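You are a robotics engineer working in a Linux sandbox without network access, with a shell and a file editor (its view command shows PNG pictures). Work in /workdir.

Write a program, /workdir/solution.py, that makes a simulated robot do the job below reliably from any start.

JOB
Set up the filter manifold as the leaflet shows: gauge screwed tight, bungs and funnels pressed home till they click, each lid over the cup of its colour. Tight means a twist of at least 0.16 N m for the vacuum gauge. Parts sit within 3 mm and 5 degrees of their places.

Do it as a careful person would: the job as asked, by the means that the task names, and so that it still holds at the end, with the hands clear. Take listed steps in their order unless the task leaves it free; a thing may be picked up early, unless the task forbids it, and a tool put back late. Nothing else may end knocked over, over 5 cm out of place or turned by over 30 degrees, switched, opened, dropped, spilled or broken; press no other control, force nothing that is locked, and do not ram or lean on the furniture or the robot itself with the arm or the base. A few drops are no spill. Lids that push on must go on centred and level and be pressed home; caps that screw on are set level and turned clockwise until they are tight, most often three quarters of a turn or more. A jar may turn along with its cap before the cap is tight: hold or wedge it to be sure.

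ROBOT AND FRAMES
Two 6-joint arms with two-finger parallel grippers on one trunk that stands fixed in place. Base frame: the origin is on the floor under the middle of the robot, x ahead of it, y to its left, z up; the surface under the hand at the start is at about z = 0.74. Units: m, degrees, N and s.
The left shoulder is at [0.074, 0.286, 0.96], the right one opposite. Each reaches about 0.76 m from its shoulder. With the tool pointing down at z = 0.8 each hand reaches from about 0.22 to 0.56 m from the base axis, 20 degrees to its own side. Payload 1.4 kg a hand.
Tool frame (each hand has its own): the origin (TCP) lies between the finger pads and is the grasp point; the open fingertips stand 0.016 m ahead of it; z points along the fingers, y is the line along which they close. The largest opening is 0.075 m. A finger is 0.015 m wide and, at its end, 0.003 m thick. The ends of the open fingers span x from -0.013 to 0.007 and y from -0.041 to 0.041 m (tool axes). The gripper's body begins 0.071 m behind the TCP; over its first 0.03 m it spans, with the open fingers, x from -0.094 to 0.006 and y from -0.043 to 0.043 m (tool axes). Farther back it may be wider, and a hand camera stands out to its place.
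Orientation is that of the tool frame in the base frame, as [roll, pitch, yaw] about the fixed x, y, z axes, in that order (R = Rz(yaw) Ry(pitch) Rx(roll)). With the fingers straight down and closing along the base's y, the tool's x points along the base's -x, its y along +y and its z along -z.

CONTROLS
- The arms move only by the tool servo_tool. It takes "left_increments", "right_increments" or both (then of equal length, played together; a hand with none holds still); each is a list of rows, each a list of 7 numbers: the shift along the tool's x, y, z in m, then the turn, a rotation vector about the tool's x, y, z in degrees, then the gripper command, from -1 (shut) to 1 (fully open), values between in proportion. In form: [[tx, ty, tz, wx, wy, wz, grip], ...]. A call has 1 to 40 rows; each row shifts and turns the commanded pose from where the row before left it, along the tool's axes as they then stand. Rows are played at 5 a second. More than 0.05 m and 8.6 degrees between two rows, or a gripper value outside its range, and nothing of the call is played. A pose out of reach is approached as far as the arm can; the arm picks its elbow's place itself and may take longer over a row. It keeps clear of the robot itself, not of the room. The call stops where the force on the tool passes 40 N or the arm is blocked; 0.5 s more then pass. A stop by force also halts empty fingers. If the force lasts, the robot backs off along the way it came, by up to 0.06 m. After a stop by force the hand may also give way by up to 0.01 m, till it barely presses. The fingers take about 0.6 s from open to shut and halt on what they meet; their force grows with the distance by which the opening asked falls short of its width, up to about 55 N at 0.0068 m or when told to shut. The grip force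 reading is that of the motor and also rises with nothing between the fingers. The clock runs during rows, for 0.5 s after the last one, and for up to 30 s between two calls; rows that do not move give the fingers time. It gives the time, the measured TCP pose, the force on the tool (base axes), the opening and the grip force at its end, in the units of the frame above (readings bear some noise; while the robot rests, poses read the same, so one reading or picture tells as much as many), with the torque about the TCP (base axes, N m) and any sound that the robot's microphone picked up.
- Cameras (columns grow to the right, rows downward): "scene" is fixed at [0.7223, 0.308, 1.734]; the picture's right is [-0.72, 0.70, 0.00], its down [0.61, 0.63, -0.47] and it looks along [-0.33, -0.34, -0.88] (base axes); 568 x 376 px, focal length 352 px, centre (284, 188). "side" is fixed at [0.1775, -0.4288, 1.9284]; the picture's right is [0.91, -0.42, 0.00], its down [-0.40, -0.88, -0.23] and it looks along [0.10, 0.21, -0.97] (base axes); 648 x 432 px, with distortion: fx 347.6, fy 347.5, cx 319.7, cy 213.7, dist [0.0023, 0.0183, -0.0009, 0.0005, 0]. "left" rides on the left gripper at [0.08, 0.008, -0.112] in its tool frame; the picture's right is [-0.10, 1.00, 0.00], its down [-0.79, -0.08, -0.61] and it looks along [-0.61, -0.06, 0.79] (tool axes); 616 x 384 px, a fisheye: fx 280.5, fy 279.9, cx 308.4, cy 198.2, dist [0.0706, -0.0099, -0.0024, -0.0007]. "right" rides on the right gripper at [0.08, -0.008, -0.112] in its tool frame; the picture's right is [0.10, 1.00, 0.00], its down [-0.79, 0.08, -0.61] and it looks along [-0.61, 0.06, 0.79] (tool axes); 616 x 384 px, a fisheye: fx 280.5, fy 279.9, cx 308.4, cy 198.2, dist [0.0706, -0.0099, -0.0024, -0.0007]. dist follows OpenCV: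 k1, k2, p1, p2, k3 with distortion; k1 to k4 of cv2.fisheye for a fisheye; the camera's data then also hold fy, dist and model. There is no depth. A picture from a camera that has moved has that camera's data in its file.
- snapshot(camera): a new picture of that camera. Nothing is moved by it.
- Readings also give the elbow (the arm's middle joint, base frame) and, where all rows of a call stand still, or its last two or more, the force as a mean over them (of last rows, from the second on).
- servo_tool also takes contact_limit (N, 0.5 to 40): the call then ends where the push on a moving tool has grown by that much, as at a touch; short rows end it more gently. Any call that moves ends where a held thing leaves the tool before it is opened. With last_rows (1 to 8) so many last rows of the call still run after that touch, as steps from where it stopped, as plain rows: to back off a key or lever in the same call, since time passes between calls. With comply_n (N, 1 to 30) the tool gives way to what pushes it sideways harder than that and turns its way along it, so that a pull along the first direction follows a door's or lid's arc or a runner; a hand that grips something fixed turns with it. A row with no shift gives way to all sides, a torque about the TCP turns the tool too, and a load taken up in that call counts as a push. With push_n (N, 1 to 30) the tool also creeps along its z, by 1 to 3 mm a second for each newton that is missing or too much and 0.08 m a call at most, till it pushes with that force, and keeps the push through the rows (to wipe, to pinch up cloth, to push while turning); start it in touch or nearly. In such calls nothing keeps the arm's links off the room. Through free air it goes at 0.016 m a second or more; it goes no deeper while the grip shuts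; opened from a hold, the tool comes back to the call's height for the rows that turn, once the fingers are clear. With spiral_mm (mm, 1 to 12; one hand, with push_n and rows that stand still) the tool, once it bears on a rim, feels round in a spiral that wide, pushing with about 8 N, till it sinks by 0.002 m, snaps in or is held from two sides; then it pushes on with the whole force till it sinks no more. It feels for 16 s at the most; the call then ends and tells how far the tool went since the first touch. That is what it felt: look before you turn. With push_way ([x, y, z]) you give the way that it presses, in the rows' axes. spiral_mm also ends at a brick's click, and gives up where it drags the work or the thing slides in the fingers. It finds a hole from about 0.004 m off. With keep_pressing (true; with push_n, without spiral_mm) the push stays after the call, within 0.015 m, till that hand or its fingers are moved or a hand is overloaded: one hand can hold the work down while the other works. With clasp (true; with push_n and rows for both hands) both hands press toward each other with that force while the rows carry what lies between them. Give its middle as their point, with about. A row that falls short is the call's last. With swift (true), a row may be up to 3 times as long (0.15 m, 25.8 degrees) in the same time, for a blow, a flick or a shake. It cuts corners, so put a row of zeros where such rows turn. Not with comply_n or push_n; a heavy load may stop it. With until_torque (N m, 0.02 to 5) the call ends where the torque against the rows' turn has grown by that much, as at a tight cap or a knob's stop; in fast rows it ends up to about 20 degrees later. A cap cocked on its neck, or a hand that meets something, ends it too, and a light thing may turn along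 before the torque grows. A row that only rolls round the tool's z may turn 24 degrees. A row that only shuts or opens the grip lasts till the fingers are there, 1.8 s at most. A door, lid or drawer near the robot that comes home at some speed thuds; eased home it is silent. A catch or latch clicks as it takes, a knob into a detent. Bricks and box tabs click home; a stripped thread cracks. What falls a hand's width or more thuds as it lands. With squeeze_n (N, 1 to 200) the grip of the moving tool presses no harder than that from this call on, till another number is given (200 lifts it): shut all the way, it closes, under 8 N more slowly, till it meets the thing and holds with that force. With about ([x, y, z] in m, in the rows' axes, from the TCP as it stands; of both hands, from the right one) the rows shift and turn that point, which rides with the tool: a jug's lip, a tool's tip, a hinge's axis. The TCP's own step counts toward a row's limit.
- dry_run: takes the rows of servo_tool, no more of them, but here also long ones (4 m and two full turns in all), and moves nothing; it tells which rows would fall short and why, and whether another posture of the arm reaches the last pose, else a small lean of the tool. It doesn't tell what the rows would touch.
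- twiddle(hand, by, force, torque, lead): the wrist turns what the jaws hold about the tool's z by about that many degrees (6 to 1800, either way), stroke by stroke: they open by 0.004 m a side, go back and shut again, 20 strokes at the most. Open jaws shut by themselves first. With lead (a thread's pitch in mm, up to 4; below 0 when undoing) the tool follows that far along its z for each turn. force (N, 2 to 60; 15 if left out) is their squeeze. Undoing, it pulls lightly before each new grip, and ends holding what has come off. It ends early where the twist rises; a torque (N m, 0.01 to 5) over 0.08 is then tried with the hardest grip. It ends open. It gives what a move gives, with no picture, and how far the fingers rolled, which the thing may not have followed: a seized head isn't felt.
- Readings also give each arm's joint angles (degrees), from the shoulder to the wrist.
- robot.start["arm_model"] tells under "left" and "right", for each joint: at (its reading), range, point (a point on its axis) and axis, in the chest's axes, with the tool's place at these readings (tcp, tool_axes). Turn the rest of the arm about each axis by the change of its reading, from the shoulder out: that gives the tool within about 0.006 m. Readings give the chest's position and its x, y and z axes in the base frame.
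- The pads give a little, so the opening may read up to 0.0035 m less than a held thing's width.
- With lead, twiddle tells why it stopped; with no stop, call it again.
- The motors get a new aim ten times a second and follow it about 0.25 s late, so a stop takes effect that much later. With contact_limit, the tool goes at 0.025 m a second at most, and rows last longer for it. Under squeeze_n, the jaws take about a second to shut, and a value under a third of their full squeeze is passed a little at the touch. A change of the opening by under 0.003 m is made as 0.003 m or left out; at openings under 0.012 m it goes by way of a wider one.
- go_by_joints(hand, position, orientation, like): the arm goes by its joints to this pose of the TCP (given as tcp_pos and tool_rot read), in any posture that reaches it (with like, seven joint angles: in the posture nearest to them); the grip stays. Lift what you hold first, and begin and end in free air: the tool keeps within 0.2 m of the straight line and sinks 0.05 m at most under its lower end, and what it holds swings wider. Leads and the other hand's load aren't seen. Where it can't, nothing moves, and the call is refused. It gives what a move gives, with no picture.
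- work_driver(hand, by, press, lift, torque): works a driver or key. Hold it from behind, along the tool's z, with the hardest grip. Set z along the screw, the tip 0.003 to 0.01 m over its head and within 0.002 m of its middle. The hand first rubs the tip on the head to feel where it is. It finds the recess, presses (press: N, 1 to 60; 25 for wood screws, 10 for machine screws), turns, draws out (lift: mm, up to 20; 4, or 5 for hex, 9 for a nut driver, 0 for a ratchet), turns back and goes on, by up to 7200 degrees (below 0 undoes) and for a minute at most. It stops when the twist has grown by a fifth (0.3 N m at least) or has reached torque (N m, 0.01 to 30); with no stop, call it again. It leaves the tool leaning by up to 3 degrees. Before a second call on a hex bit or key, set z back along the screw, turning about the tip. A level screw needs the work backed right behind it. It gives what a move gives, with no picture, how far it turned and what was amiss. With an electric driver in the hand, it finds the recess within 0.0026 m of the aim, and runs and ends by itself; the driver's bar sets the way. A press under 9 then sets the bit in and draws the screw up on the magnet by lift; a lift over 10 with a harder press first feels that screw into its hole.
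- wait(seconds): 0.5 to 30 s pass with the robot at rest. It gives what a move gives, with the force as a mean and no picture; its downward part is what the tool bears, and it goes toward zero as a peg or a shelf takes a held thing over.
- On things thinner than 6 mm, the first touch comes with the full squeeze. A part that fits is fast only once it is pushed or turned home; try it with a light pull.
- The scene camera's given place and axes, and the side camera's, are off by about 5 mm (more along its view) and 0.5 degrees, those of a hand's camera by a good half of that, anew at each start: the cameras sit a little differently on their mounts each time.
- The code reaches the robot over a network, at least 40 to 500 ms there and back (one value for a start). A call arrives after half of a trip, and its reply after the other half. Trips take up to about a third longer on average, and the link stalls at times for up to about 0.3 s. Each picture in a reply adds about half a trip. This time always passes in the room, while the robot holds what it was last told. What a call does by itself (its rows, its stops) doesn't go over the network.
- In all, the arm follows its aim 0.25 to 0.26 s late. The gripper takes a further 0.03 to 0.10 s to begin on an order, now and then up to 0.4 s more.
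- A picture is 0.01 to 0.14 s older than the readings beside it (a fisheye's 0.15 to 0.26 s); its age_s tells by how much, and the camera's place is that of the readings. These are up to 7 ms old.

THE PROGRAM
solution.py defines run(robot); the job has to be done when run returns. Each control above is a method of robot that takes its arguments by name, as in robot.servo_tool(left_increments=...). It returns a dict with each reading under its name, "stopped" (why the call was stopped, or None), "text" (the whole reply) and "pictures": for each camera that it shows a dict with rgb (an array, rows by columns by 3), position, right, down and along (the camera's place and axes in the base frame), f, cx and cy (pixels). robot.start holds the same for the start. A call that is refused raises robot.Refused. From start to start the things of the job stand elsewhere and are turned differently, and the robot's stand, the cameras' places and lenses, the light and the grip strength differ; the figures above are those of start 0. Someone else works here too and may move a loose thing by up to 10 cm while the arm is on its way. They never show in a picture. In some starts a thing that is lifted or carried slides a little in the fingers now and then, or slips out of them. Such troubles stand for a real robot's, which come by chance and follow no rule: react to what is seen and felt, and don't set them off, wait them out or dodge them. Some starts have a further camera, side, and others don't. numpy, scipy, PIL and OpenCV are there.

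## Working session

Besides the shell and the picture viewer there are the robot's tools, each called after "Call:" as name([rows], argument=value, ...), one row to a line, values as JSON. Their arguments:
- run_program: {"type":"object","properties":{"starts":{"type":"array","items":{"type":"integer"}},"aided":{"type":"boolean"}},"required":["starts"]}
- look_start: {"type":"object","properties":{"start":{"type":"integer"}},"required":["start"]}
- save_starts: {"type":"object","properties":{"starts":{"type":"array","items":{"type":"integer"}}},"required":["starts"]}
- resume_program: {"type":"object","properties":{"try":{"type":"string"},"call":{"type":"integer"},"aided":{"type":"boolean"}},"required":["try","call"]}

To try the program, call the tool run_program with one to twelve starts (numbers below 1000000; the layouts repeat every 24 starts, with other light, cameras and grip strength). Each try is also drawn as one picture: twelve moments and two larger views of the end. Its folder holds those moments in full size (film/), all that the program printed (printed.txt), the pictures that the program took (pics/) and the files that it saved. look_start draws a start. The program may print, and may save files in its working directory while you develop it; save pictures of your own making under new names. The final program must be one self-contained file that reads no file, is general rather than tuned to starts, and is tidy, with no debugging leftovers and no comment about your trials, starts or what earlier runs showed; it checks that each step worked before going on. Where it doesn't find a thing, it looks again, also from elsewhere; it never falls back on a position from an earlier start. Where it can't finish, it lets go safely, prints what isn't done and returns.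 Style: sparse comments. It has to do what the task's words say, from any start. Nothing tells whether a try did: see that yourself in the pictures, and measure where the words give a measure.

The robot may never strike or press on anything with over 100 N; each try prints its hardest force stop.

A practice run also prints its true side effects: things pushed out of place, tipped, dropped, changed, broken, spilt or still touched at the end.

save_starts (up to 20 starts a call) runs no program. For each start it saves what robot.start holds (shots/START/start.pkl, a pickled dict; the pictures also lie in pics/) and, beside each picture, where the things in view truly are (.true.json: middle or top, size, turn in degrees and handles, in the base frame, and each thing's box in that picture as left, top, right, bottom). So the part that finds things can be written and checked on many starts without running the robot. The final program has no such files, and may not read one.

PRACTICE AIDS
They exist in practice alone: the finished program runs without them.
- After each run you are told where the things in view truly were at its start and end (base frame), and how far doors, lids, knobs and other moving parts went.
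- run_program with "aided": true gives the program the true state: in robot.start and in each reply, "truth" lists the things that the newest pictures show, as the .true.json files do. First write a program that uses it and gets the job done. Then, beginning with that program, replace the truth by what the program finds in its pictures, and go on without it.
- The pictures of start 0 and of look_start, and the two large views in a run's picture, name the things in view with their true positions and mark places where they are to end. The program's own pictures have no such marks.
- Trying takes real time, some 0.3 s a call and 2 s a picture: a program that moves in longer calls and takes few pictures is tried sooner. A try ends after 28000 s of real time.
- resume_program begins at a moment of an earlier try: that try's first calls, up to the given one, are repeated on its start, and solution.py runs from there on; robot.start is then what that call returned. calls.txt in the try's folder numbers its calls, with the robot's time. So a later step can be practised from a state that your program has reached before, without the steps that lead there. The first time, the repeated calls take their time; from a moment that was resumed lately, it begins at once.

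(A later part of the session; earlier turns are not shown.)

```bash
cd /workdir && cat src/d_arm.py src/g_plan.py
```

```text
# ---------------------------------------------------------------- arms

# How far the readings may be off: joint zeros and play (degrees), sag (degrees per m of lever),
# and the seats of the camera and of the shoulder (m, radians).
ZERO_SPREAD = np.array([0.6, 0.6, 0.6, 2.5, 2.5, 2.5])
PLAY_SPREAD = np.array([0.1, 0.05, 0.05, 0.12, 0.12, 0.12])
SAG, SAG_SPREAD = np.array([0, 0.5, 0.5, 5, 4, 0]), np.array([0, 0.8, 0.8, 2.5, 3, 0])
MOUNT_SPREAD = np.repeat([0.0003, 0.003], 3)
BASE_SPREAD = np.array([0.01, 0.007, 0.004, 0.005, 0.017, 0])
HAND_MASS_AT = np.array([-0.04, 0, -0.12])
EMPTY = 0.008


class Trouble(Exception):
    """A step did not go as planned."""


class Arm:
    """One arm; poses and joint angles are the true ones, with the readings' errors taken out."""

    def __init__(self, robot, hand):
        self.robot, self.hand = robot, hand
        self.reply = robot.start
        self.grip = 2 * self.gap / OPEN - 1
        self.errors = np.zeros((4, 6))
        self.held = self.white = None
        self.heard = ""
        view = View(robot.snapshot(camera=hand)["pictures"][hand])
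        p, R = self.read_pose()
        self.mount = (view.p - p) @ R, R.T @ view.R

    @property
    def gap(self):
        return self.reply[self.hand + "_finger_gap"]

    def read_pose(self):
        return (np.array(self.reply[self.hand + "_tcp_pos"]),
                Rotation.from_euler("xyz", self.reply[self.hand + "_tool_rot"], degrees=True).as_matrix())

    def read_joints(self):
        return ik(self.hand, *self.read_pose())[0]

    def levers(self, q):
        p, R, points, axes = chain(self.hand, q)
        return np.cross((p + R @ HAND_MASS_AT)[..., None, :] - points, axes)[..., 2]

    @property
    def zero(self):
        return ZERO_SPREAD * self.errors[0]

    def bias(self, q):
        return self.zero + (SAG + SAG_SPREAD * self.errors[1]) * self.levers(q)

    def base(self):
        shift, rotation = (BASE_SPREAD * self.errors[3]).reshape(2, 3)
        R = spin(rotation)
        return shoulder(self.hand) + shift - R @ shoulder(self.hand), R

    def chain(self, q):
        shift, B = self.base()
        p, R, points, axes = chain(self.hand, q)
        return p @ B.T + shift, B @ R, points @ B.T + shift, axes @ B.T

    def fk(self, q):
        return self.chain(q)[:2]

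    def ik(self, p, R):
        shift, B = self.base()
        return ik(self.hand, (p - shift) @ B, B.T @ R, self.zero)

    def reach(self, p, R):
        """Joint angles for a pose, with the tool leaning outward if it has to."""
        leans = spin(np.outer(np.radians(np.arange(45)), np.cross(unit(flat(p - shoulder(self.hand))), Z)))
        q, margin = self.ik(p, leans @ R)
        return q[np.argmax(np.minimum(margin, 0.8))]

    @property
    def joints(self):
        q = self.read_joints()
        return q + self.bias(q)

    @property
    def pose(self):
        return self.fk(self.joints)

    def place_view(self, view):
        """Sets the view's pose; returns its change with the arm's errors and with the view's joint play."""
        p, R, points, axes = self.chain(view.joints + self.bias(view.joints) + PLAY_SPREAD * view.play)
        shift, rotation = (MOUNT_SPREAD * self.errors[2]).reshape(2, 3)
        view.p, view.R = p + R @ (shift + spin(rotation) @ self.mount[0]), R @ spin(rotation) @ self.mount[1]
        joint = np.radians(np.concatenate([np.cross(axes, view.p - points), axes], 1).T)
        mount = np.block([[R, -skew(view.p - p) @ R], [0 * R, R]])
        base = np.block([[np.eye(3), -skew(view.p - points[0])], [0 * R, np.eye(3)]])
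        sag = joint * SAG_SPREAD * self.levers(view.joints)
        return np.hstack([joint * ZERO_SPREAD, sag, mount * MOUNT_SPREAD, base * BASE_SPREAD]), joint * PLAY_SPREAD

    def view_of(self, picture):
        view = View(picture)
        view.arm, view.joints, view.play = self, self.read_joints(), np.zeros(6)
        self.place_view(view)
        return view

    def snapshot(self):
        return self.view_of(self.robot.snapshot(camera=self.hand)["pictures"][self.hand])

    def look(self):
        view = self.snapshot()
        view.cover(Body("hand", *self.pose, shape=gripper(self.gap)))
        return view

    @property
    def load(self):
        p, R = self.pose
        return self.held.at(p + R @ self.held.p, R @ self.held.R)

    def hold(self, body):
        p, R = self.pose
        self.held = body.at((body.p - p) @ R, R.T @ body.R)

    def check_load(self, view):
        """Follows the held part if the view shows that it has slid; a disc's outline is too vague for that."""
        if self.gap < EMPTY:
            raise Trouble(f"a {self.held.kind} has slipped out")
        load, R = self.load, self.pose[1]
        if load.kind == "disc":
            return load
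        seen = locate(view, [load.tilted(R[:, 1], tilt) for tilt in (0, -9, 9)], (), 0.012, [4, 0.5, 4, 1, 3, 1], R)
        still = fit([view], [self.load], (), [0.2] * 6)
        if seen.quality > max(still + 0.15, AGREEING):
            if norm(seen.middle - load.middle) > 0.002 or angle(seen.axis, load.axis) > 2.5:
                self.hold(seen)
        return self.load

    def bringing(self, target, R, shift):
        """The tool pose, turned much like R, that puts the held part at a shift from the target."""
        R = align(R @ self.held.axis, target.axis) @ R
        return target.p + shift - R @ self.held.p, R

    def find_mount(self, views):
        """Places the camera on the hand by the outline of the open fingers."""
        fingers = Body("hand", np.zeros(3), np.eye(3), shape=gripper(OPEN))
        for view in views:
            view.p, view.R = self.mount
        slide(views, [fingers], (), grid(0.01, 0.0005) @ self.mount[1].T, solid=False)
        for _ in range(2):
            fit(views, [fingers], (), [2, 2, 2, 0.05, 0.05, 0.05], pivot=np.zeros(3), solid=False)
        views[0].cover(fingers)
        self.mount = (self.mount[0] - fingers.p) @ fingers.R, fingers.R.T @ self.mount[1]
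        for view in views:
            view.free = views[0].free
            self.place_view(view)

    def find_white(self, views):
        spots = grid(0.2, 0.01) * [1, 2, 0] + [0.45, -0.25, TABLE]
        self.white = np.median(np.concatenate([sample(v.rgb, v.project(spots[v.shows(spots)])) for v in views]), 0)

    def servo(self, rows, **options):
        """Plays the rows and tells whether the torque asked for ended them."""
        for first in range(0, len(rows), 40):
            chunk = [[*map(float, row), float(np.clip(self.grip, -1, 1))] for row in rows[first:first + 40]]
            try:
                self.reply = self.robot.servo_tool(**{self.hand + "_increments": chunk}, **options)
            except self.robot.Refused as refusal:
                raise Trouble(str(refusal)) from refusal
            self.heard += str(self.reply.get("heard") or "")
            stopped = self.reply["stopped"]
            if stopped and "torque grew" in stopped:
                return True
            if stopped:
                raise Trouble(stopped)
        return False

    def set_gap(self, gap, **options):
        self.grip = 2 * gap / OPEN - 1
        self.servo(np.zeros((2, 6)), **options)

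    def pressing(self, force):
        return {"push_n": force, "push_way": (-self.read_pose()[1][2]).tolist()}

    def press(self, force, seconds):
        self.servo(np.zeros((round(5 * seconds), 6)), **self.pressing(force))

    def follow(self, path, step=0.045, **options):
        """Goes through the joint angles of the path, by at most step a row."""
        knots = np.concatenate([[self.joints], path])
        fine = blend(knots, np.linspace(0, len(knots) - 1, 20 * len(knots)))
        p, R = self.fk(fine)
        twist = np.degrees(norm(rotvec(R[:-1].transpose(0, 2, 1) @ R[1:])))
        effort = np.cumsum(np.r_[0, np.maximum(norm(np.diff(p, axis=0)) / step, twist / 7.8) + 1e-9])
        q = blend(fine, np.interp(np.linspace(0, effort[-1], int(effort[-1]) + 2), effort, np.arange(len(fine))))
        p, R, _, _ = chain(self.hand, q - self.bias(q - self.bias(q)))
        rows = np.hstack([np.einsum("nji,nj->ni", R[:-1], np.diff(p, axis=0)),
                          np.degrees(rotvec(R[:-1].transpose(0, 2, 1) @ R[1:]))])
        return self.servo(np.vstack([rows, np.zeros(6)]), **options)

    def line(self, p, R=None, step=0.02, **options):
        """Goes straight to a pose."""
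        here, facing = self.pose
        shares = np.linspace(0, 1, 9)[1:, None]
        turns = spin(shares * rotvec(facing.T @ (facing if R is None else R)))
        return self.follow(list(map(self.reach, here + shares * (p - here), facing @ turns)), step, **options)

    def settle(self, p, R, within=0.0008):
        """Goes to a pose, then makes up for the joints' friction, which makes small moves overshoot."""
        R = self.fk(self.reach(p, R))[1]
        for _ in range(7):
            here, facing = self.pose
            if norm((p - here) * [1, 1, 0.6]) < within and norm(rotvec(facing.T @ R)) < 20 * within:
                break
            self.line(p - unit(p - here) * min(0.35 * norm(p - here), 0.001), R, 0.01)

    def lower(self, force, depth):
        """Sinks by at most this depth and tells whether the hand or its load came to bear on something."""
        floor, height = self.pose[0][2] - depth, np.inf
        while floor < self.pose[0][2] < height - 0.002:
            height = self.pose[0][2]
            self.press(force, 0.8)
        return self.pose[0][2] > floor


def blend(rows, at):
    return np.stack([np.interp(at, np.arange(len(rows)), column) for column in np.transpose(rows)], -1)


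# ---------------------------------------------------------------- keeping clear

def hand_balls():
    """Balls that fill the shut hand: place and radius, the room that each needs (mm), and its finger's side."""
    balls = []
    for z in (16, 10, 3, -6, -15, -25, -35, -45, -55, -64):
        low, high, thickness = (np.interp(z, FINGER[:, 0], column) for column in FINGER.T[1:])
        spots = [(x, thickness) for x in np.linspace(low, high, int((high - low) / 14) + 2)] + [(low, 0), (high, 0)]
        balls += [(x, side * y, z, 0, 2.5 - 0.06 * z, side) for x, y in spots for side in (-1, 1)]
    balls += [(*spot, 14, 7, 0) for spot in box((-84, -57, -31, -4), (-32, -11, 11, 32), (-78, -98))]
    balls += [(-44, 0, z, 33, 8, 0) for z in (-120, -145, -170, -190)]
    balls += [(x, 0, -128, 14, 5, 0) for x in (5, 28, 50, 70)] + [(92, y, -126, 22, 6, 0) for y in (-8, 8)]
    return np.array(balls) / [1000, 1000, 1000, 1000, 1000, 1]


BALLS = hand_balls()
LINK_SHARES = np.array([(1 - s, s, 0) for s in np.linspace(0.3, 1, 7)] + [(0, 0.5, 0.5)])
RADII = np.r_[BALLS[:, 3], [0.043] * len(LINK_SHARES)]
NEEDS = np.r_[BALLS[:, 4], [0.008] * len(LINK_SHARES)]
HOVER = 0.07


def arm_balls(arm, q, gap):
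    p, R, joints, _ = arm.chain(q)
    local = BALLS[:, :3] + np.multiply.outer(gap, BALLS[:, 5:] * Y / 2)
    return np.concatenate([p[:, None] + local @ R.transpose(0, 2, 1), LINK_SHARES @ joints[:, 2:5]], 1)


def clearance(points, bodies, reach, floor=TABLE - 0.003):
    """How far each point is from the floor and from the bodies; right up to the given reach."""
    least = (points[..., 2] - floor).ravel()
    reach, spots = np.broadcast_to(reach, points.shape[:-1]).ravel(), points.reshape(-1, 3)
    low, high = np.float32(spots.T - reach).copy(), np.float32(spots.T + reach).copy()
    for body in bodies:
        corners = np.float32(body.corners)[:, :, None]
        near = np.nonzero(np.all((high > corners.min(0)) & (low < corners.max(0)), 0))[0]
        if len(near):
            least[near] = np.minimum(least[near], body.distance(spots[near]))
    return least.reshape(points.shape[:-1])


def slack(arm, q, bodies, floor=TABLE - 0.003, gap=None):
    """For each posture, the room that the arm and its load have to spare."""
    points, sizes = arm_balls(arm, q, arm.gap if gap is None else gap), RADII + NEEDS
    if arm.held:
        p, R = arm.fk(q)
        points = np.concatenate([points, p[:, None] + arm.held.corners[::2] @ R.transpose(0, 2, 1)], 1)
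        sizes = np.r_[sizes, np.zeros(points.shape[1] - len(sizes))]
    return np.min(clearance(points, [TRUNK, *bodies], sizes + 0.03, floor) - sizes, 1)


def raised(arm, q):
    """Postures above and behind the given one, the nearest first."""
    p, R = arm.fk(q)
    lift, back = np.array([(z, r) for z in (0, 0.04, 0.08, 0.13, 0.19, 0.26) for r in (0, 0.07, 0.16)]).T[:, :, None]
    shifts = lift * Z - back * unit(flat(p - shoulder(arm.hand)))
    postures = arm.ik(p + shifts[np.argsort(norm(shifts))], R + 0 * lift[:, None])[0]
    return np.clip(postures, LOW + arm.zero + [2, 2, 28, 2, 2, 2], HIGH + arm.zero - 2)


def find_path(arm, goal, bodies):
    """Postures that lead to the goal, well above the bench except near both ends."""
    start = arm.joints
    ends = arm.fk(np.array([start, goal]))[0]
    given = np.minimum(slack(arm, np.array([start, goal]), bodies), 0.004) - 0.003

    def free(q):
        away = norm(arm.fk(q)[0][:, None] - ends)
        floor = TABLE - 0.003 + np.clip(0.4 * away.min(1, keepdims=True) - 0.01, 0, 0.06)
        return slack(arm, q, bodies, floor) > np.minimum((given + 0.2 * away).min(1), 0.02)

    nodes = np.vstack([raised(arm, q) for q in (start, (start + goal) / 2, goal)])
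    nodes = np.vstack([start, goal, nodes[free(nodes)]])
    marks = arm_balls(arm, nodes, arm.gap)[:, ::12]
    lengths = norm(marks[:, None] - marks).max(2) + 0.01
    checked = set()
    while True:
        total, onward = dijkstra(lengths, indices=1, return_predecessors=True)
        if np.isinf(total[0]):
            raise Trouble("no free way for the arm")
        path = [0]
        while path[-1] != 1:
            path.append(onward[path[-1]])
        legs = set(zip(path, path[1:])) - checked
        if not legs:
            return nodes[path[1:]]
        for a, b in legs:
            if free(np.linspace(nodes[a], nodes[b], int(lengths[a, b] / 0.012) + 2)).all():
                checked.add((a, b))
            else:
                lengths[a, b] = lengths[b, a] = 0


# ---------------------------------------------------------------- choosing grasps

# Where each kind can be held: width, height of the fingers' lowest point and depth in the fingers (mm),
# the tool's roll and a cost.
GRIPS = {"gauge": [(48, 16, 4, 0, 0)], "bung": [(38, 18.5, 11, 0, 0)], "disc": [(40, 1.5, 12, 0, 0)],
         "support": [(54, 35, 7, 0, 0), (54, 39, 10, 0, 0.6), (54, 38, 7, -15, 1), (54, 38, 7, 15, 1)],
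         "funnel": [(55.5, 45, 0, 0, 0), (55.5, 30, 0, 0, 0.1), (55.5, 58, 8, 0, 0.4), (55.5, 4, 8, 0, 1)],
         "lid": [(17.5, 13, 8, 0, 0), (58, 2, 10, 0, 1)]}
HOP = 1.5
STROKE_STEP = 6


class Grasps:
    """Tool poses in a part's frame: one row for each grip and lean, one column for each heading."""

    def __init__(self, kind):
        width, floor, depth, roll, self.cost, lean = np.transpose(
            [(*grip, lean) for grip in GRIPS[kind] for lean in np.arange(-180, 180, 6)])
        height = floor + (16 - depth) * abs(np.cos(np.radians(lean))) + 6 * abs(np.sin(np.radians(lean)))
        self.width = width / 1000
        self.R = tool(np.arange(0, 360, 12), lean[:, None]) @ turn(2, roll[:, None])
        self.p = (height[:, None, None] * Z - depth[:, None, None] * self.R[..., 2]) / 1000


GRASPS = {kind: Grasps(kind) for kind in GRIPS}


def opening(width):
    return width + 0.014


def way_out(p, R):
    """The way along which open fingers come free: upward, and away from the robot's beam."""
    up = Z + X * np.clip((0.22 - p[..., :1]) / 0.04, 0, 1)
    return unit(up - R[..., 1] * np.sum(up * R[..., 1], -1, keepdims=True))


def posture_costs(arm, p, R, rise=0.0):
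    """How awkward each tool pose is for the arm; infinite where it is out of reach."""
    q, margin = arm.ik(p, R)
    margin = np.minimum(margin, arm.ik(p + rise * Z, R)[1])
    cost = (0.4 * (angle(R[..., 2], -Z) / 45) ** 2 + 3 * R[..., 2, 1] ** 2 + 0.1 * (q[..., 5] / 100) ** 2
            + 0.2 * (q[..., 4] / 60 - 1.5) ** 2 + 0.3 * np.maximum(1 - margin / 6, 0) ** 2)
    return np.where((margin > 1) & (R[..., 2, 2] < 0.2) & (abs(R[..., 2, 1]) < 0.7), cost, np.inf)


def room_costs(arm, p, R, gap, body, others, blindness=1):
    """How cramped the hand is at each pose round the body, and on its way there."""
    balls, way = arm_balls(arm, arm.ik(p, R)[0], gap), way_out(p, R)[:, None]
    others, room = [TRUNK, *around(others, body.p, 0.3)], np.full(len(p), 3.0)
    for lift in np.linspace(0, HOVER, 4):
        alive = room > 1
        spare = clearance(balls[alive] + lift * way[alive], others, RADII + 3 * NEEDS) - RADII
        room[alive] = np.minimum(room[alive], np.min(spare / NEEDS, 1, initial=3))
    room[clearance(balls, [body], 0.002).min(1) < 0.001] = 0
    blind = clearance(np.linspace(p + R @ arm.mount[0], body.middle, 10)[1:-2], others, 0.002).min(0) < 0.001
    return np.where(room > 1, (3 - room) ** 2 / 2 + blindness * blind, np.inf)


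class Stop:
    """A part at one pose, with each arm's best way to hold it there by each grasp."""

    def __init__(self, arms, body, others, rise=0.0):
        self.arms, self.body, self.grasps = arms, body, GRASPS[body.kind]
        frame = turn(2, heading(body.axis)) @ turn(1, angle(body.axis, Z))
        self.p, self.R = body.p + self.grasps.p @ frame.T, frame @ self.grasps.R
        costs = np.full((len(arms), *self.p.shape[:2]), np.inf)
        for arm, cost in zip(arms, costs):
            least = posture_costs(arm, self.p, self.R, rise)
            rank = least.argsort(1).argsort(1)
            for first, last in ((0, 1), (1, 5), (5, 99)):
                todo = np.nonzero((rank >= first) & (rank < last) & (least < cost.min(1, keepdims=True) - 0.05))
                gaps = opening(self.grasps.width[todo[0]])
                cost[todo] = least[todo] + room_costs(arm, self.p[todo], self.R[todo], gaps, body, others)
        self.costs, self.headings = costs.min(2) + self.grasps.cost / 2, costs.argmin(2)

    def hold(self, choice):
        """Arm, width and tool pose for an index into the costs."""
        hand, grasp = np.unravel_index(choice, self.costs.shape)
        pose = grasp, self.headings[hand, grasp]
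        return self.arms[hand], self.grasps.width[grasp], self.p[pose], self.R[pose]


def longest_stroke(arms, body, grip_at, gap, others):
    """The arm and the tool frames that turn an upright part farthest clockwise in one grasp."""
    strokes = []
    for arm, lean in ((arm, lean) for arm in arms for lean in (0, 12, 24, 36)):
        R = tool(heading(body.p - shoulder(arm.hand)) + np.arange(108, -109, -STROKE_STEP), lean)
        p = np.tile(body.p + grip_at, (len(R), 1))
        bad = np.isinf(posture_costs(arm, p, R)) | (room_costs(arm, p, R, gap, body, others, blindness=0) > 0.3)
        for run in np.split(np.arange(len(R)), np.nonzero(bad)[0]):
            strokes.append((np.sum(~bad[run]) / (1 + lean / 8), arm, R[run[~bad[run]]]))
    _, arm, frames = max(strokes, key=lambda stroke: stroke[0])
    if len(frames) < 6:
        raise Trouble(f"no room to turn the {body.kind}")
    return arm, frames


def free_spots(bench, others, count):
    """Roomy spots on the table, within both arms' reach where possible."""
    spots = BENCH[::3, ::3].reshape(-1, 3)
    inside = -np.max(spots[:, :2] @ bench.area.equations[:, :2].T + bench.area.equations[:, 2], 1)
    spots = spots[(inside > -0.01) & (spots[:, 0] > 0.25)]
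    room = np.minimum(clearance(spots + 0.03 * Z, others, 0.1, 0), 0.09)
    reaches = np.array([norm(flat(spots - shoulder(hand))) for hand in SIDE])
    worth = np.where(room > 0.05, room - 0.3 * np.maximum(reaches.max(0), 0.5) - np.maximum(reaches.min(0), 0.42), -9)
    chosen = []
    while len(chosen) < count and worth.max() > -9:
        chosen.append(spots[worth.argmax()])
        worth[norm(spots - chosen[-1]) < 0.06] = -9
    return chosen


def best_route(start, relays, goal, direct=True):
    """The cost and the stops of the cheapest way to carry a part, with a new grasp at each stop."""
    stops = [start, *relays, goal]
    costs = np.array([stop.costs.ravel() for stop in stops])
    links = np.nan_to_num(np.min(costs[:, None] + costs, 2) + HOP, posinf=0)
    links[-1, 0] *= direct
    total, onward = dijkstra(links, indices=len(stops) - 1, return_predecessors=True)
    route = [0]
    while onward[route[-1]] >= 0:
        route.append(onward[route[-1]])
    return total[0], [stops[i] for i in route]


def find_drag(arms, part, others):
    """The arm, the tool pose and the shift by which a fingertip draws a part toward a spot within grasp.

    A disc slides; a support lies down on the way, head first.
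    """
    arm = min(arms, key=lambda arm: norm(part.p - shoulder(arm.hand)))
    bearing = heading(part.p - shoulder(arm.hand))
    yaw, pitch, roll = np.reshape(np.meshgrid(range(-18, 19, 6), range(30, 76, 3), [60, 84, 102]), (3, -1))
    R = np.concatenate([tool(bearing + yaw, pitch) @ turn(2, side * roll) for side in (-1, 1)])
    p = part.top - R @ FINGERTIP
    reaching = np.minimum(*(arm.ik(p + lift * Z, R)[1] for lift in (-0.006, 0.03))) > 2
    p, R = p[reaching], R[reaching]
    for length in (0.05, 0.08, 0.11, 0.14) if len(p) else ():
        for veer in (0, 20, -20, 40, -40, 60, -60):
            steps = np.linspace(0, -length * turn(2, bearing + veer)[:, 0], 8)
            drawn = resting(part.kind, part.p + steps[-2], 58 * (part.kind == "support"), heading(steps[-1]))
            if (clearance(part.p + 0.01 * Z + steps[2:], others, 0.05, 0).min() > part.shape.size + 0.006
                    and Stop(arms, drawn, others).costs.min() < HOP):
                room = np.minimum.accumulate([np.where(margin > 1, slack(arm, q, others, gap=0), -1)
                                              for q, margin in (arm.ik(p + step, R) for step in steps)])
                last = np.sum(room.max(1) > 0) - 1
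                if last > 1:
                    best = np.argmax(np.minimum(room[last], 0.005) - 0.001 * R[:, 2, 2])
                    return arm, p[best], R[best], steps[last]
    return None


def find_route(bench, start, goal, direct=True):
    """The direct way if it is easy, else one by way of the table."""
    part, relays = start.body, []
    others = without(bench.bodies, part) + [bench.slot(*place) for place in PLACES if place not in bench.seated]
    cost, route = best_route(start, relays, goal, direct)
    lying = [(tilt, yaw) for tilt in RESTS[part.kind] if tilt % 180 for yaw in range(0, 360, 30)]
    for enough, count, poses in ((2 * HOP + 0.3, 6, [(0, 0)]), (3 * HOP + 1, 3, lying[:12])):
        if cost > enough:
            relays += [Stop(start.arms, resting(part.kind, spot, *pose, part.colour), others)
                       for spot in free_spots(bench, others, count) for pose in poses]
            cost, route = best_route(start, relays, goal, direct)
    return cost, route
```

```bash
cd /workdir && cat src/h_work.py
```

```text
# ---------------------------------------------------------------- the job

# Viewpoints round each shoulder: bearing, radius, height, and the tool's yaw and pitch.
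SURVEY = {
    "left": ((10, 0.26, 0.95, 0, -5), (8, 0.47, 0.94, -10, 12), (-14, 0.52, 0.97, 0, 24), (-10, 0.40, 0.94, -75, 5),
             (-35, 0.50, 0.93, 10, 55), (-38, 0.49, 0.96, 0, 18), (-55, 0.42, 0.94, 70, 8), (-30, 0.35, 0.95, 0, 0),
             (-50, 0.25, 0.96, 0, -3)),
    "right": ((45, 0.25, 0.96, 0, -3), (42, 0.40, 0.94, -70, 5), (25, 0.50, 0.97, 0, 22), (10, 0.36, 0.95, 0, 0),
              (0, 0.48, 0.93, 0, 55), (-2, 0.50, 0.97, 0, 22), (-24, 0.55, 0.96, 0, 26), (-35, 0.44, 0.93, 75, 5),
              (-47, 0.54, 0.97, 0, 25), (-28, 0.35, 0.95, 0, 0), (-60, 0.35, 0.97, 0, 3), (-15, 0.23, 0.96, 0, -3))}
SOFT, GENTLE, FIRM = 12, 20, 40
TIGHT = 0.3
# The greatest lean of the tool at which a part is pressed home without a new grasp.
STEEP_ENOUGH = {"bung": 33, "funnel": 25}
PATIENCE = 12


def posture(arm, bearing, radius, z, yaw, pitch):
    return arm.ik(flat(shoulder(arm.hand)) + turn(2, bearing) @ [radius, 0, z], tool(bearing + yaw, pitch))[0]


def parked(arm):
    return posture(arm, 49 * SIDE[arm.hand], 0.27, 1.02, 0, 14)


def rise(kind):
    return (SEATS[kind][2] - SEATS[kind][0]) / 1000


class Job:
    """One arm works at a time while the other stays parked."""

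    def __init__(self, robot):
        self.arms = [Arm(robot, hand) for hand in SIDE]
        self.arm, self.bench = self.arms[-1], None
        self.setbacks, self.dice = 0, np.random.default_rng(0)

    def survey(self):
        views = []
        self.arm.follow([parked(self.arm)])
        for swerve in (0, 8):
            for arm in self.arms:
                for bearing, *rest in SURVEY[arm.hand]:
                    arm.follow([posture(arm, bearing + swerve, *rest)])
                    views.append(arm.snapshot())
                arm.follow([parked(arm)])
            landmarks = calibrate(self.arms, views)
            manifold = find_manifold(views)
            if manifold:
                return Bench(views, landmarks, manifold)
        raise Trouble("the manifold was not found")

    def use(self, arm):
        if arm is not self.arm:
            self.travel(parked(self.arm))
            self.arm = arm

    def travel(self, goal):
        arm = self.arm
        for _ in range(3):
            arm.follow(find_path(arm, goal, self.bench.bodies), 0.03 if arm.held else 0.04)
            if norm(arm.pose[0] - arm.fk(goal)[0]) < 0.03:
                return
        raise Trouble("the arm fell short")

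    def choose(self, costs):
        """The easiest grasp, by preference for the arm in use; after setbacks others get their turn."""
        if np.isinf(costs.min()):
            raise Trouble("no room for the hand")
        change = [[0.2 * (arm is not self.arm)] for arm in self.arms]
        return np.argmin(costs + change + 0.4 * max(self.setbacks - 1, 0) * self.dice.exponential(size=costs.shape))

    def search(self):
        """Looks over the bench until nothing is missing, beginning near the hand."""
        bench, here, views = self.bench, self.arm.pose[0], []
        points = [(arm, posture(arm, bearing + self.dice.uniform(-4, 4), *rest))
                  for arm in self.arms for bearing, *rest in SURVEY[arm.hand]]
        for arm, q in sorted(points, key=lambda s: norm(s[0].fk(s[1])[0] - here) + 0.2 * (s[0] is not self.arm)):
            self.use(arm)
            arm.grip = 1
            postures = raised(arm, q)
            self.travel(postures[np.argmax(np.minimum(slack(arm, postures, bench.bodies), 0.028))])
            views.append(arm.look())
            bench.review(views[-1])
            if len(views) > 1:
                bench.find_again(views)
            if not bench.astray and not bench.missing():
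                return
        bench.find_missing(views, 0.65 * LIKELY)
        bench.doubted.clear()

    def approach(self, arm, gap, p, R, body, find, checks=0):
        """Brings the hand to a planned pose, which follows the body as each new view finds it."""
        self.use(arm)
        arm.grip = 2 * gap / OPEN - 1
        way = way_out(p, R) if gap else Z
        self.travel(arm.reach(p + HOVER * way, R))
        for lift in [0.025, 0] + [0] * checks:
            seen = find(arm.look())
            if norm(seen.middle - body.middle) > 0.018:
                raise Trouble(f"a {body.kind} has moved")
            swing = align(flat(body.axis), flat(seen.axis)) if abs(body.axis[2]) < 0.9 else np.eye(3)
            goal = seen.middle + swing @ (p - body.middle) + lift * way
            if norm(goal - arm.pose[0]) < 0.004:
                break
            arm.settle(goal, swing @ R, 0.003 if lift else 0.001)
        return seen

    def grasp(self, arm, width, p, R, body, find, squeeze):
        seen = self.approach(arm, opening(width), p, R, body, find, checks=2)
        arm.set_gap(0, squeeze_n=squeeze)
        if abs(arm.gap - width) > 0.005:
            arm.set_gap(0)
        if not -0.008 < arm.gap - width < 0.005:
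            arm.set_gap(opening(width))
            raise Trouble(f"the fingers missed a {body.kind}")
        return seen

    def let_go(self):
        arm = self.arm
        if arm.held and arm.gap > EMPTY:
            arm.lower(2.5, 0.3)
        self.withdraw()

    def withdraw(self):
        arm = self.arm
        arm.held = None
        arm.set_gap(opening(arm.gap))
        p, R = arm.pose
        arm.line(p + np.clip((1.04 - p[2]), 0, HOVER) * way_out(p, R), step=0.015)

    def loose_finder(self, part):
        sightings = []

        def find(view):
            if sightings and self.bench.shown(view, part) < 0.45:
                return sightings[-1]
            seen = self.bench.refit(view, part)
            if seen.quality < AGREEING:
                self.bench.forget(part)
                raise Trouble(f"a {part.kind} is not where it was")
            part.move(flat(seen.middle - part.middle), seen.R @ part.R.T, part.middle)
            if not sightings and self.bench.review(view):
                raise Trouble("something nearby has moved")
            sightings.append(seen)
            return seen

        return find

    def seated_finder(self, place):
        def find(view):
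            part, slot, _ = self.bench.inspect(view, place)
            if not part or norm(flat(part.p - slot.p)) > 0.014:
                self.bench.reopen(place, part)
            return slot if part.kind == "gauge" else part

        return find

    def pick(self, part, arm, width, p, R):
        squeeze = SOFT if part.kind == "bung" else GENTLE
        seen = self.grasp(arm, width, p, R, part.at(part.p), self.loose_finder(part), squeeze)
        p, R = arm.pose
        seen.move(R[:, 1] * ((p - seen.middle) @ R[:, 1]))
        self.bench.loose.remove(part)
        fit([arm.look()], [seen], [TRUNK, *self.bench.bodies], [2, 2, 0, 1, 1, 3], pivot=p)
        arm.hold(seen)
        arm.heard = ""
        arm.line(p + HOVER * way_out(p, R), step=0.015)

    def drag(self, part, arm, p, R, shift):
        self.approach(arm, 0, p + 0.005 * Z, R, part.at(part.p), self.loose_finder(part))
        arm.lower(3, 0.02)
        arm.line(arm.pose[0] + shift, step=0.004, **arm.pressing(4))
        self.bench.loose.remove(part)
        arm.line(arm.pose[0] + HOVER * Z, step=0.01)

    def set_down(self, target, R):
        arm = self.arm
        way = way_out(*arm.bringing(target, R, 0))
        self.travel(arm.reach(*arm.bringing(target, R, HOVER * way)))
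        arm.check_load(arm.look())
        arm.settle(*arm.bringing(target, R, 0.008 * way), 0.002)
        arm.lower(2.5, 0.014)
        self.bench.loose.append(target.at(target.p + flat(arm.load.p - target.p)))
        self.withdraw()

    def insert(self, place, R):
        arm, kind = self.arm, place[0]
        home, entered, _ = np.divide(SEATS[kind], 1000)
        self.travel(arm.reach(*arm.bringing(self.bench.slot(*place), R, (rise(kind) + 0.035) * Z)))
        view = arm.look()
        slot = self.bench.sight(view, place, [arm.check_load(view)])
        # A single view is least sure of the distance, so a part that rides on the rim is tried nearer and farther.
        frame = turn(2, heading(slot.p - view.p))
        for offset in ((0, 0), (2.5, 0), (-2.5, 0), (0, 2), (0, -2), (5, 0), (-5, 0)):
            arm.line(*arm.bringing(slot, R, (rise(kind) + 0.012) * Z), 0.01)
            view = arm.look()
            slot = self.bench.sight(view, place, [arm.check_load(view)])
            arm.settle(*arm.bringing(slot, R, frame @ [*offset, 4] / 1000 + rise(kind) * Z))
            bearing = arm.lower(7 if kind == "bung" else 3.5, rise(kind) + 0.011)
            if "snap" in arm.heard or bearing and arm.load.p[2] - slot.p[2] < entered - home:
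                self.bench.seated.append(place)
                return
            if not bearing:
                break
        raise Trouble(f"a {kind} would not go in")

    def click(self, forces):
        for force in forces:
            if "snap" not in self.arm.heard:
                self.arm.press(force, 1.2)

    def carry(self, start, stop, place=None):
        choice = self.choose(start.costs + stop.costs)
        arm, _, _, R = stop.hold(choice)
        self.pick(start.body, *start.hold(choice))
        try:
            if not place:
                return self.set_down(stop.body, R)
            self.insert(place, R)
        except Trouble:
            if arm.held:
                arm.set_gap(0)
            if arm.held and arm.gap > EMPTY:
                arm.line(arm.pose[0] + 0.04 * Z)
                self.set_down(start.body, start.hold(choice)[3])
            raise
        if angle(R[:, 2], -Z) < STEEP_ENOUGH.get(place[0], -1):
            arm.set_gap(0, squeeze_n=FIRM)
            self.click((10, 18, 23))
        if "snap" in arm.heard and place[0] in STEEP_ENOUGH:
            self.bench.done.append(place)
        self.withdraw()

    def hold_at(self, place):
        stop = Stop(self.arms, self.bench.slot(*place), self.bench.neighbours(place), 0.003)
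        return *stop.hold(self.choose(stop.costs)), stop.body

    def press_home(self, place):
        """Presses a bung with the fingertips, a funnel in a firm grasp."""
        arm, width, p, R, part = self.hold_at(place)
        arm.heard = ""
        if part.kind == "bung":
            self.approach(arm, 0.022, part.top + 0.005 * Z - R @ FINGERTIP, R, part, self.seated_finder(place))
            arm.lower(5, 0.02)
        else:
            self.grasp(arm, width, p, R, part, self.seated_finder(place), GENTLE)
            arm.set_gap(0, squeeze_n=FIRM + 5 * self.setbacks)
        self.click((12, 19, 25, 30))
        self.withdraw()
        return "snap" in arm.heard

    def screw(self, place):
        gauge = self.bench.slot(*place)
        width, grip_at = GRIPS["gauge"][0][0] / 1000, 0.031 * Z
        arm, frames = longest_stroke(self.arms, gauge, grip_at, opening(width), self.bench.neighbours(place))
        p = grip_at + self.grasp(arm, width, gauge.p + grip_at, frames[0], gauge, self.seated_finder(place), FIRM).p
        stroke, stops = arm.ik(p + 0 * frames[:, 0], frames)[0], 0
        for _ in range(int(2600 / (STROKE_STEP * len(frames))) + 2):
            stops = stops + 1 if arm.follow(stroke[1:], until_torque=TIGHT, **arm.pressing(3)) else 0
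            if stops == 2:
                break
            arm.set_gap(opening(width))
            arm.follow(stroke[norm(stroke - arm.joints).argmin()::-1])
            arm.settle(p, frames[0], 0.0012)
            arm.set_gap(0)
        self.withdraw()
        return stops == 2

    def centre(self, place):
        """Nips a disc across the line that it was last held along, which brings it off its support's rim."""
        disc = self.bench.slot(*place)
        arm, frames = longest_stroke(self.arms, disc, 0.0245 * Z, 0.066, self.bench.neighbours(place))
        for _ in range(3):
            R = frames[np.argmin(np.maximum(abs(frames[:, :, 1] @ self.arm.pose[1][:, 1]), 0.1))]
            self.approach(arm, 0.066, disc.p + 0.0245 * Z, R, disc, self.seated_finder(place))
            for gap in (0.05, 0.0395):
                arm.set_gap(gap)
            self.withdraw()
            present, _, straight = self.bench.inspect(arm.look(), place)
            if straight:
                break
        return bool(present)

    def secure(self, place):
        """Finishes a part that has been set at its place, and checks how it sits."""
        finish = {"gauge": self.screw, "bung": self.press_home, "disc": self.centre, "funnel": self.press_home}
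        if not (place[0] in finish and finish[place[0]](place)):
            p, R = self.arm.pose
            if norm(p - self.bench.slot(*place).middle) > 0.12 or angle(R[:, 2], -Z) > 45:
                arm, _, p, R, _ = self.hold_at(place)
                self.use(arm)
                self.travel(arm.reach(p + HOVER * Z, R))
            part, _, straight = self.bench.inspect(self.arm.look(), place)
            if not straight:
                self.bench.reopen(place, part)
            if place[0] in finish:
                raise Trouble(f"a {place[0]} did not come home")
        self.bench.done.append(place)

    def start_of(self, part):
        return Stop(self.arms, part, without(self.bench.bodies, part))

    def goal_of(self, place):
        return Stop(self.arms, self.bench.slot(*place), self.bench.clear_of(place), rise(place[0]) + 0.005)

    def shift_aside(self, part):
        goal = self.goal_of(self.bench.open_places(part.kind)[0])
        cost, route = find_route(self.bench, self.start_of(part), goal, direct=False)
        if np.isfinite(cost):
            self.carry(*route[:2])
        return np.isfinite(cost)

    def make_room(self):
        """Moves a part out of a spot that the growing stacks would shut off; tells whether there was one."""
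        bench, order = self.bench, list(SEATS)
        for part in around(bench.loose, bench.manifold.middle, 0.3):
            step = order.index(part.kind)
            later = [body for body in without(bench.loose, part) if order.index(body.kind) >= step]
            stacks = [bench.slot(*place) for place in PLACES if order.index(place[0]) <= step]
            then = Stop(self.arms, part, bench.fixed + [bench.manifold] + stacks + later).costs.min()
            if then > HOP and self.start_of(part).costs.min() + HOP < then and self.shift_aside(part):
                return True
        return False

    def bring(self, kind):
        """Takes the most awkward part of this kind to its place, or a step nearer."""
        goals = {place: self.goal_of(place) for place in self.bench.open_places(kind)}
        starts = [self.start_of(part) for part in self.bench.loose if part.kind == kind]
        if not starts:
            self.setbacks += 3
            raise Trouble(f"a {kind} was not found")
        for start in sorted(starts, key=lambda stop: (stop.body.p[2] < TABLE + 0.05, -stop.costs.min())):
            place = min((place for place in goals if goals[place].body.colour == start.body.colour),
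                        key=lambda place: best_route(start, [], goals[place])[0] - 2 * min(goals[place].costs.min(), 9))
            cost, route = find_route(self.bench, start, goals[place])
            if np.isfinite(cost):
                return self.carry(*route[:2], place if len(route) == 2 else None)
        part = starts[self.setbacks % len(starts)].body
        if not any(map(self.shift_aside, around(without(self.bench.loose, part), part.middle, 0.08))):
            plan = kind in ("disc", "support") and find_drag(self.arms, part, without(self.bench.bodies, part))
            if not plan:
                self.bench.forget(part)
                raise Trouble(f"a {kind} is out of reach")
            self.drag(part, *plan)

    def step(self, kind, first):
        """Does the next thing for the parts of this kind; tells whether room may still have to be made."""
        bench = self.bench
        if bench.astray or any(name == kind or self.setbacks == 1 for name, _ in bench.missing()):
            self.search()
        waiting = without(bench.seated, *bench.done)
        if waiting:
            self.secure(waiting[0])
        elif first and self.make_room():
            return True
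        else:
            self.bring(kind)
        return False

    def undone(self):
        return [place for place in PLACES if not self.bench or place not in self.bench.done]

    def work(self):
        self.bench = self.survey()
        for kind, index in PLACES:
            left, first, self.setbacks = len(self.undone()), index == 0, 0
            for _ in range(2 * PATIENCE):
                try:
                    first = self.step(kind, first)
                except Trouble:
                    self.setbacks += 1
                    if self.setbacks >= PATIENCE:
                        raise
                    with contextlib.suppress(Trouble):
                        self.let_go()
                if len(self.undone()) < left:
                    break
            else:
                raise Trouble(f"no headway with a {kind}")


def run(robot):
    job = Job(robot)
    try:
        job.work()
    except Trouble as trouble:
        names = [kind if kind == "gauge" else f"{kind} over the {COLOURS[index]} cup" for kind, index in job.undone()]
        print(f"Gave up: {trouble}. Not done: {', '.join(names)}.")
        with contextlib.suppress(Trouble):
            job.let_go()
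    if job.bench:
        with contextlib.suppress(Trouble):
            job.travel(parked(job.arm))
```

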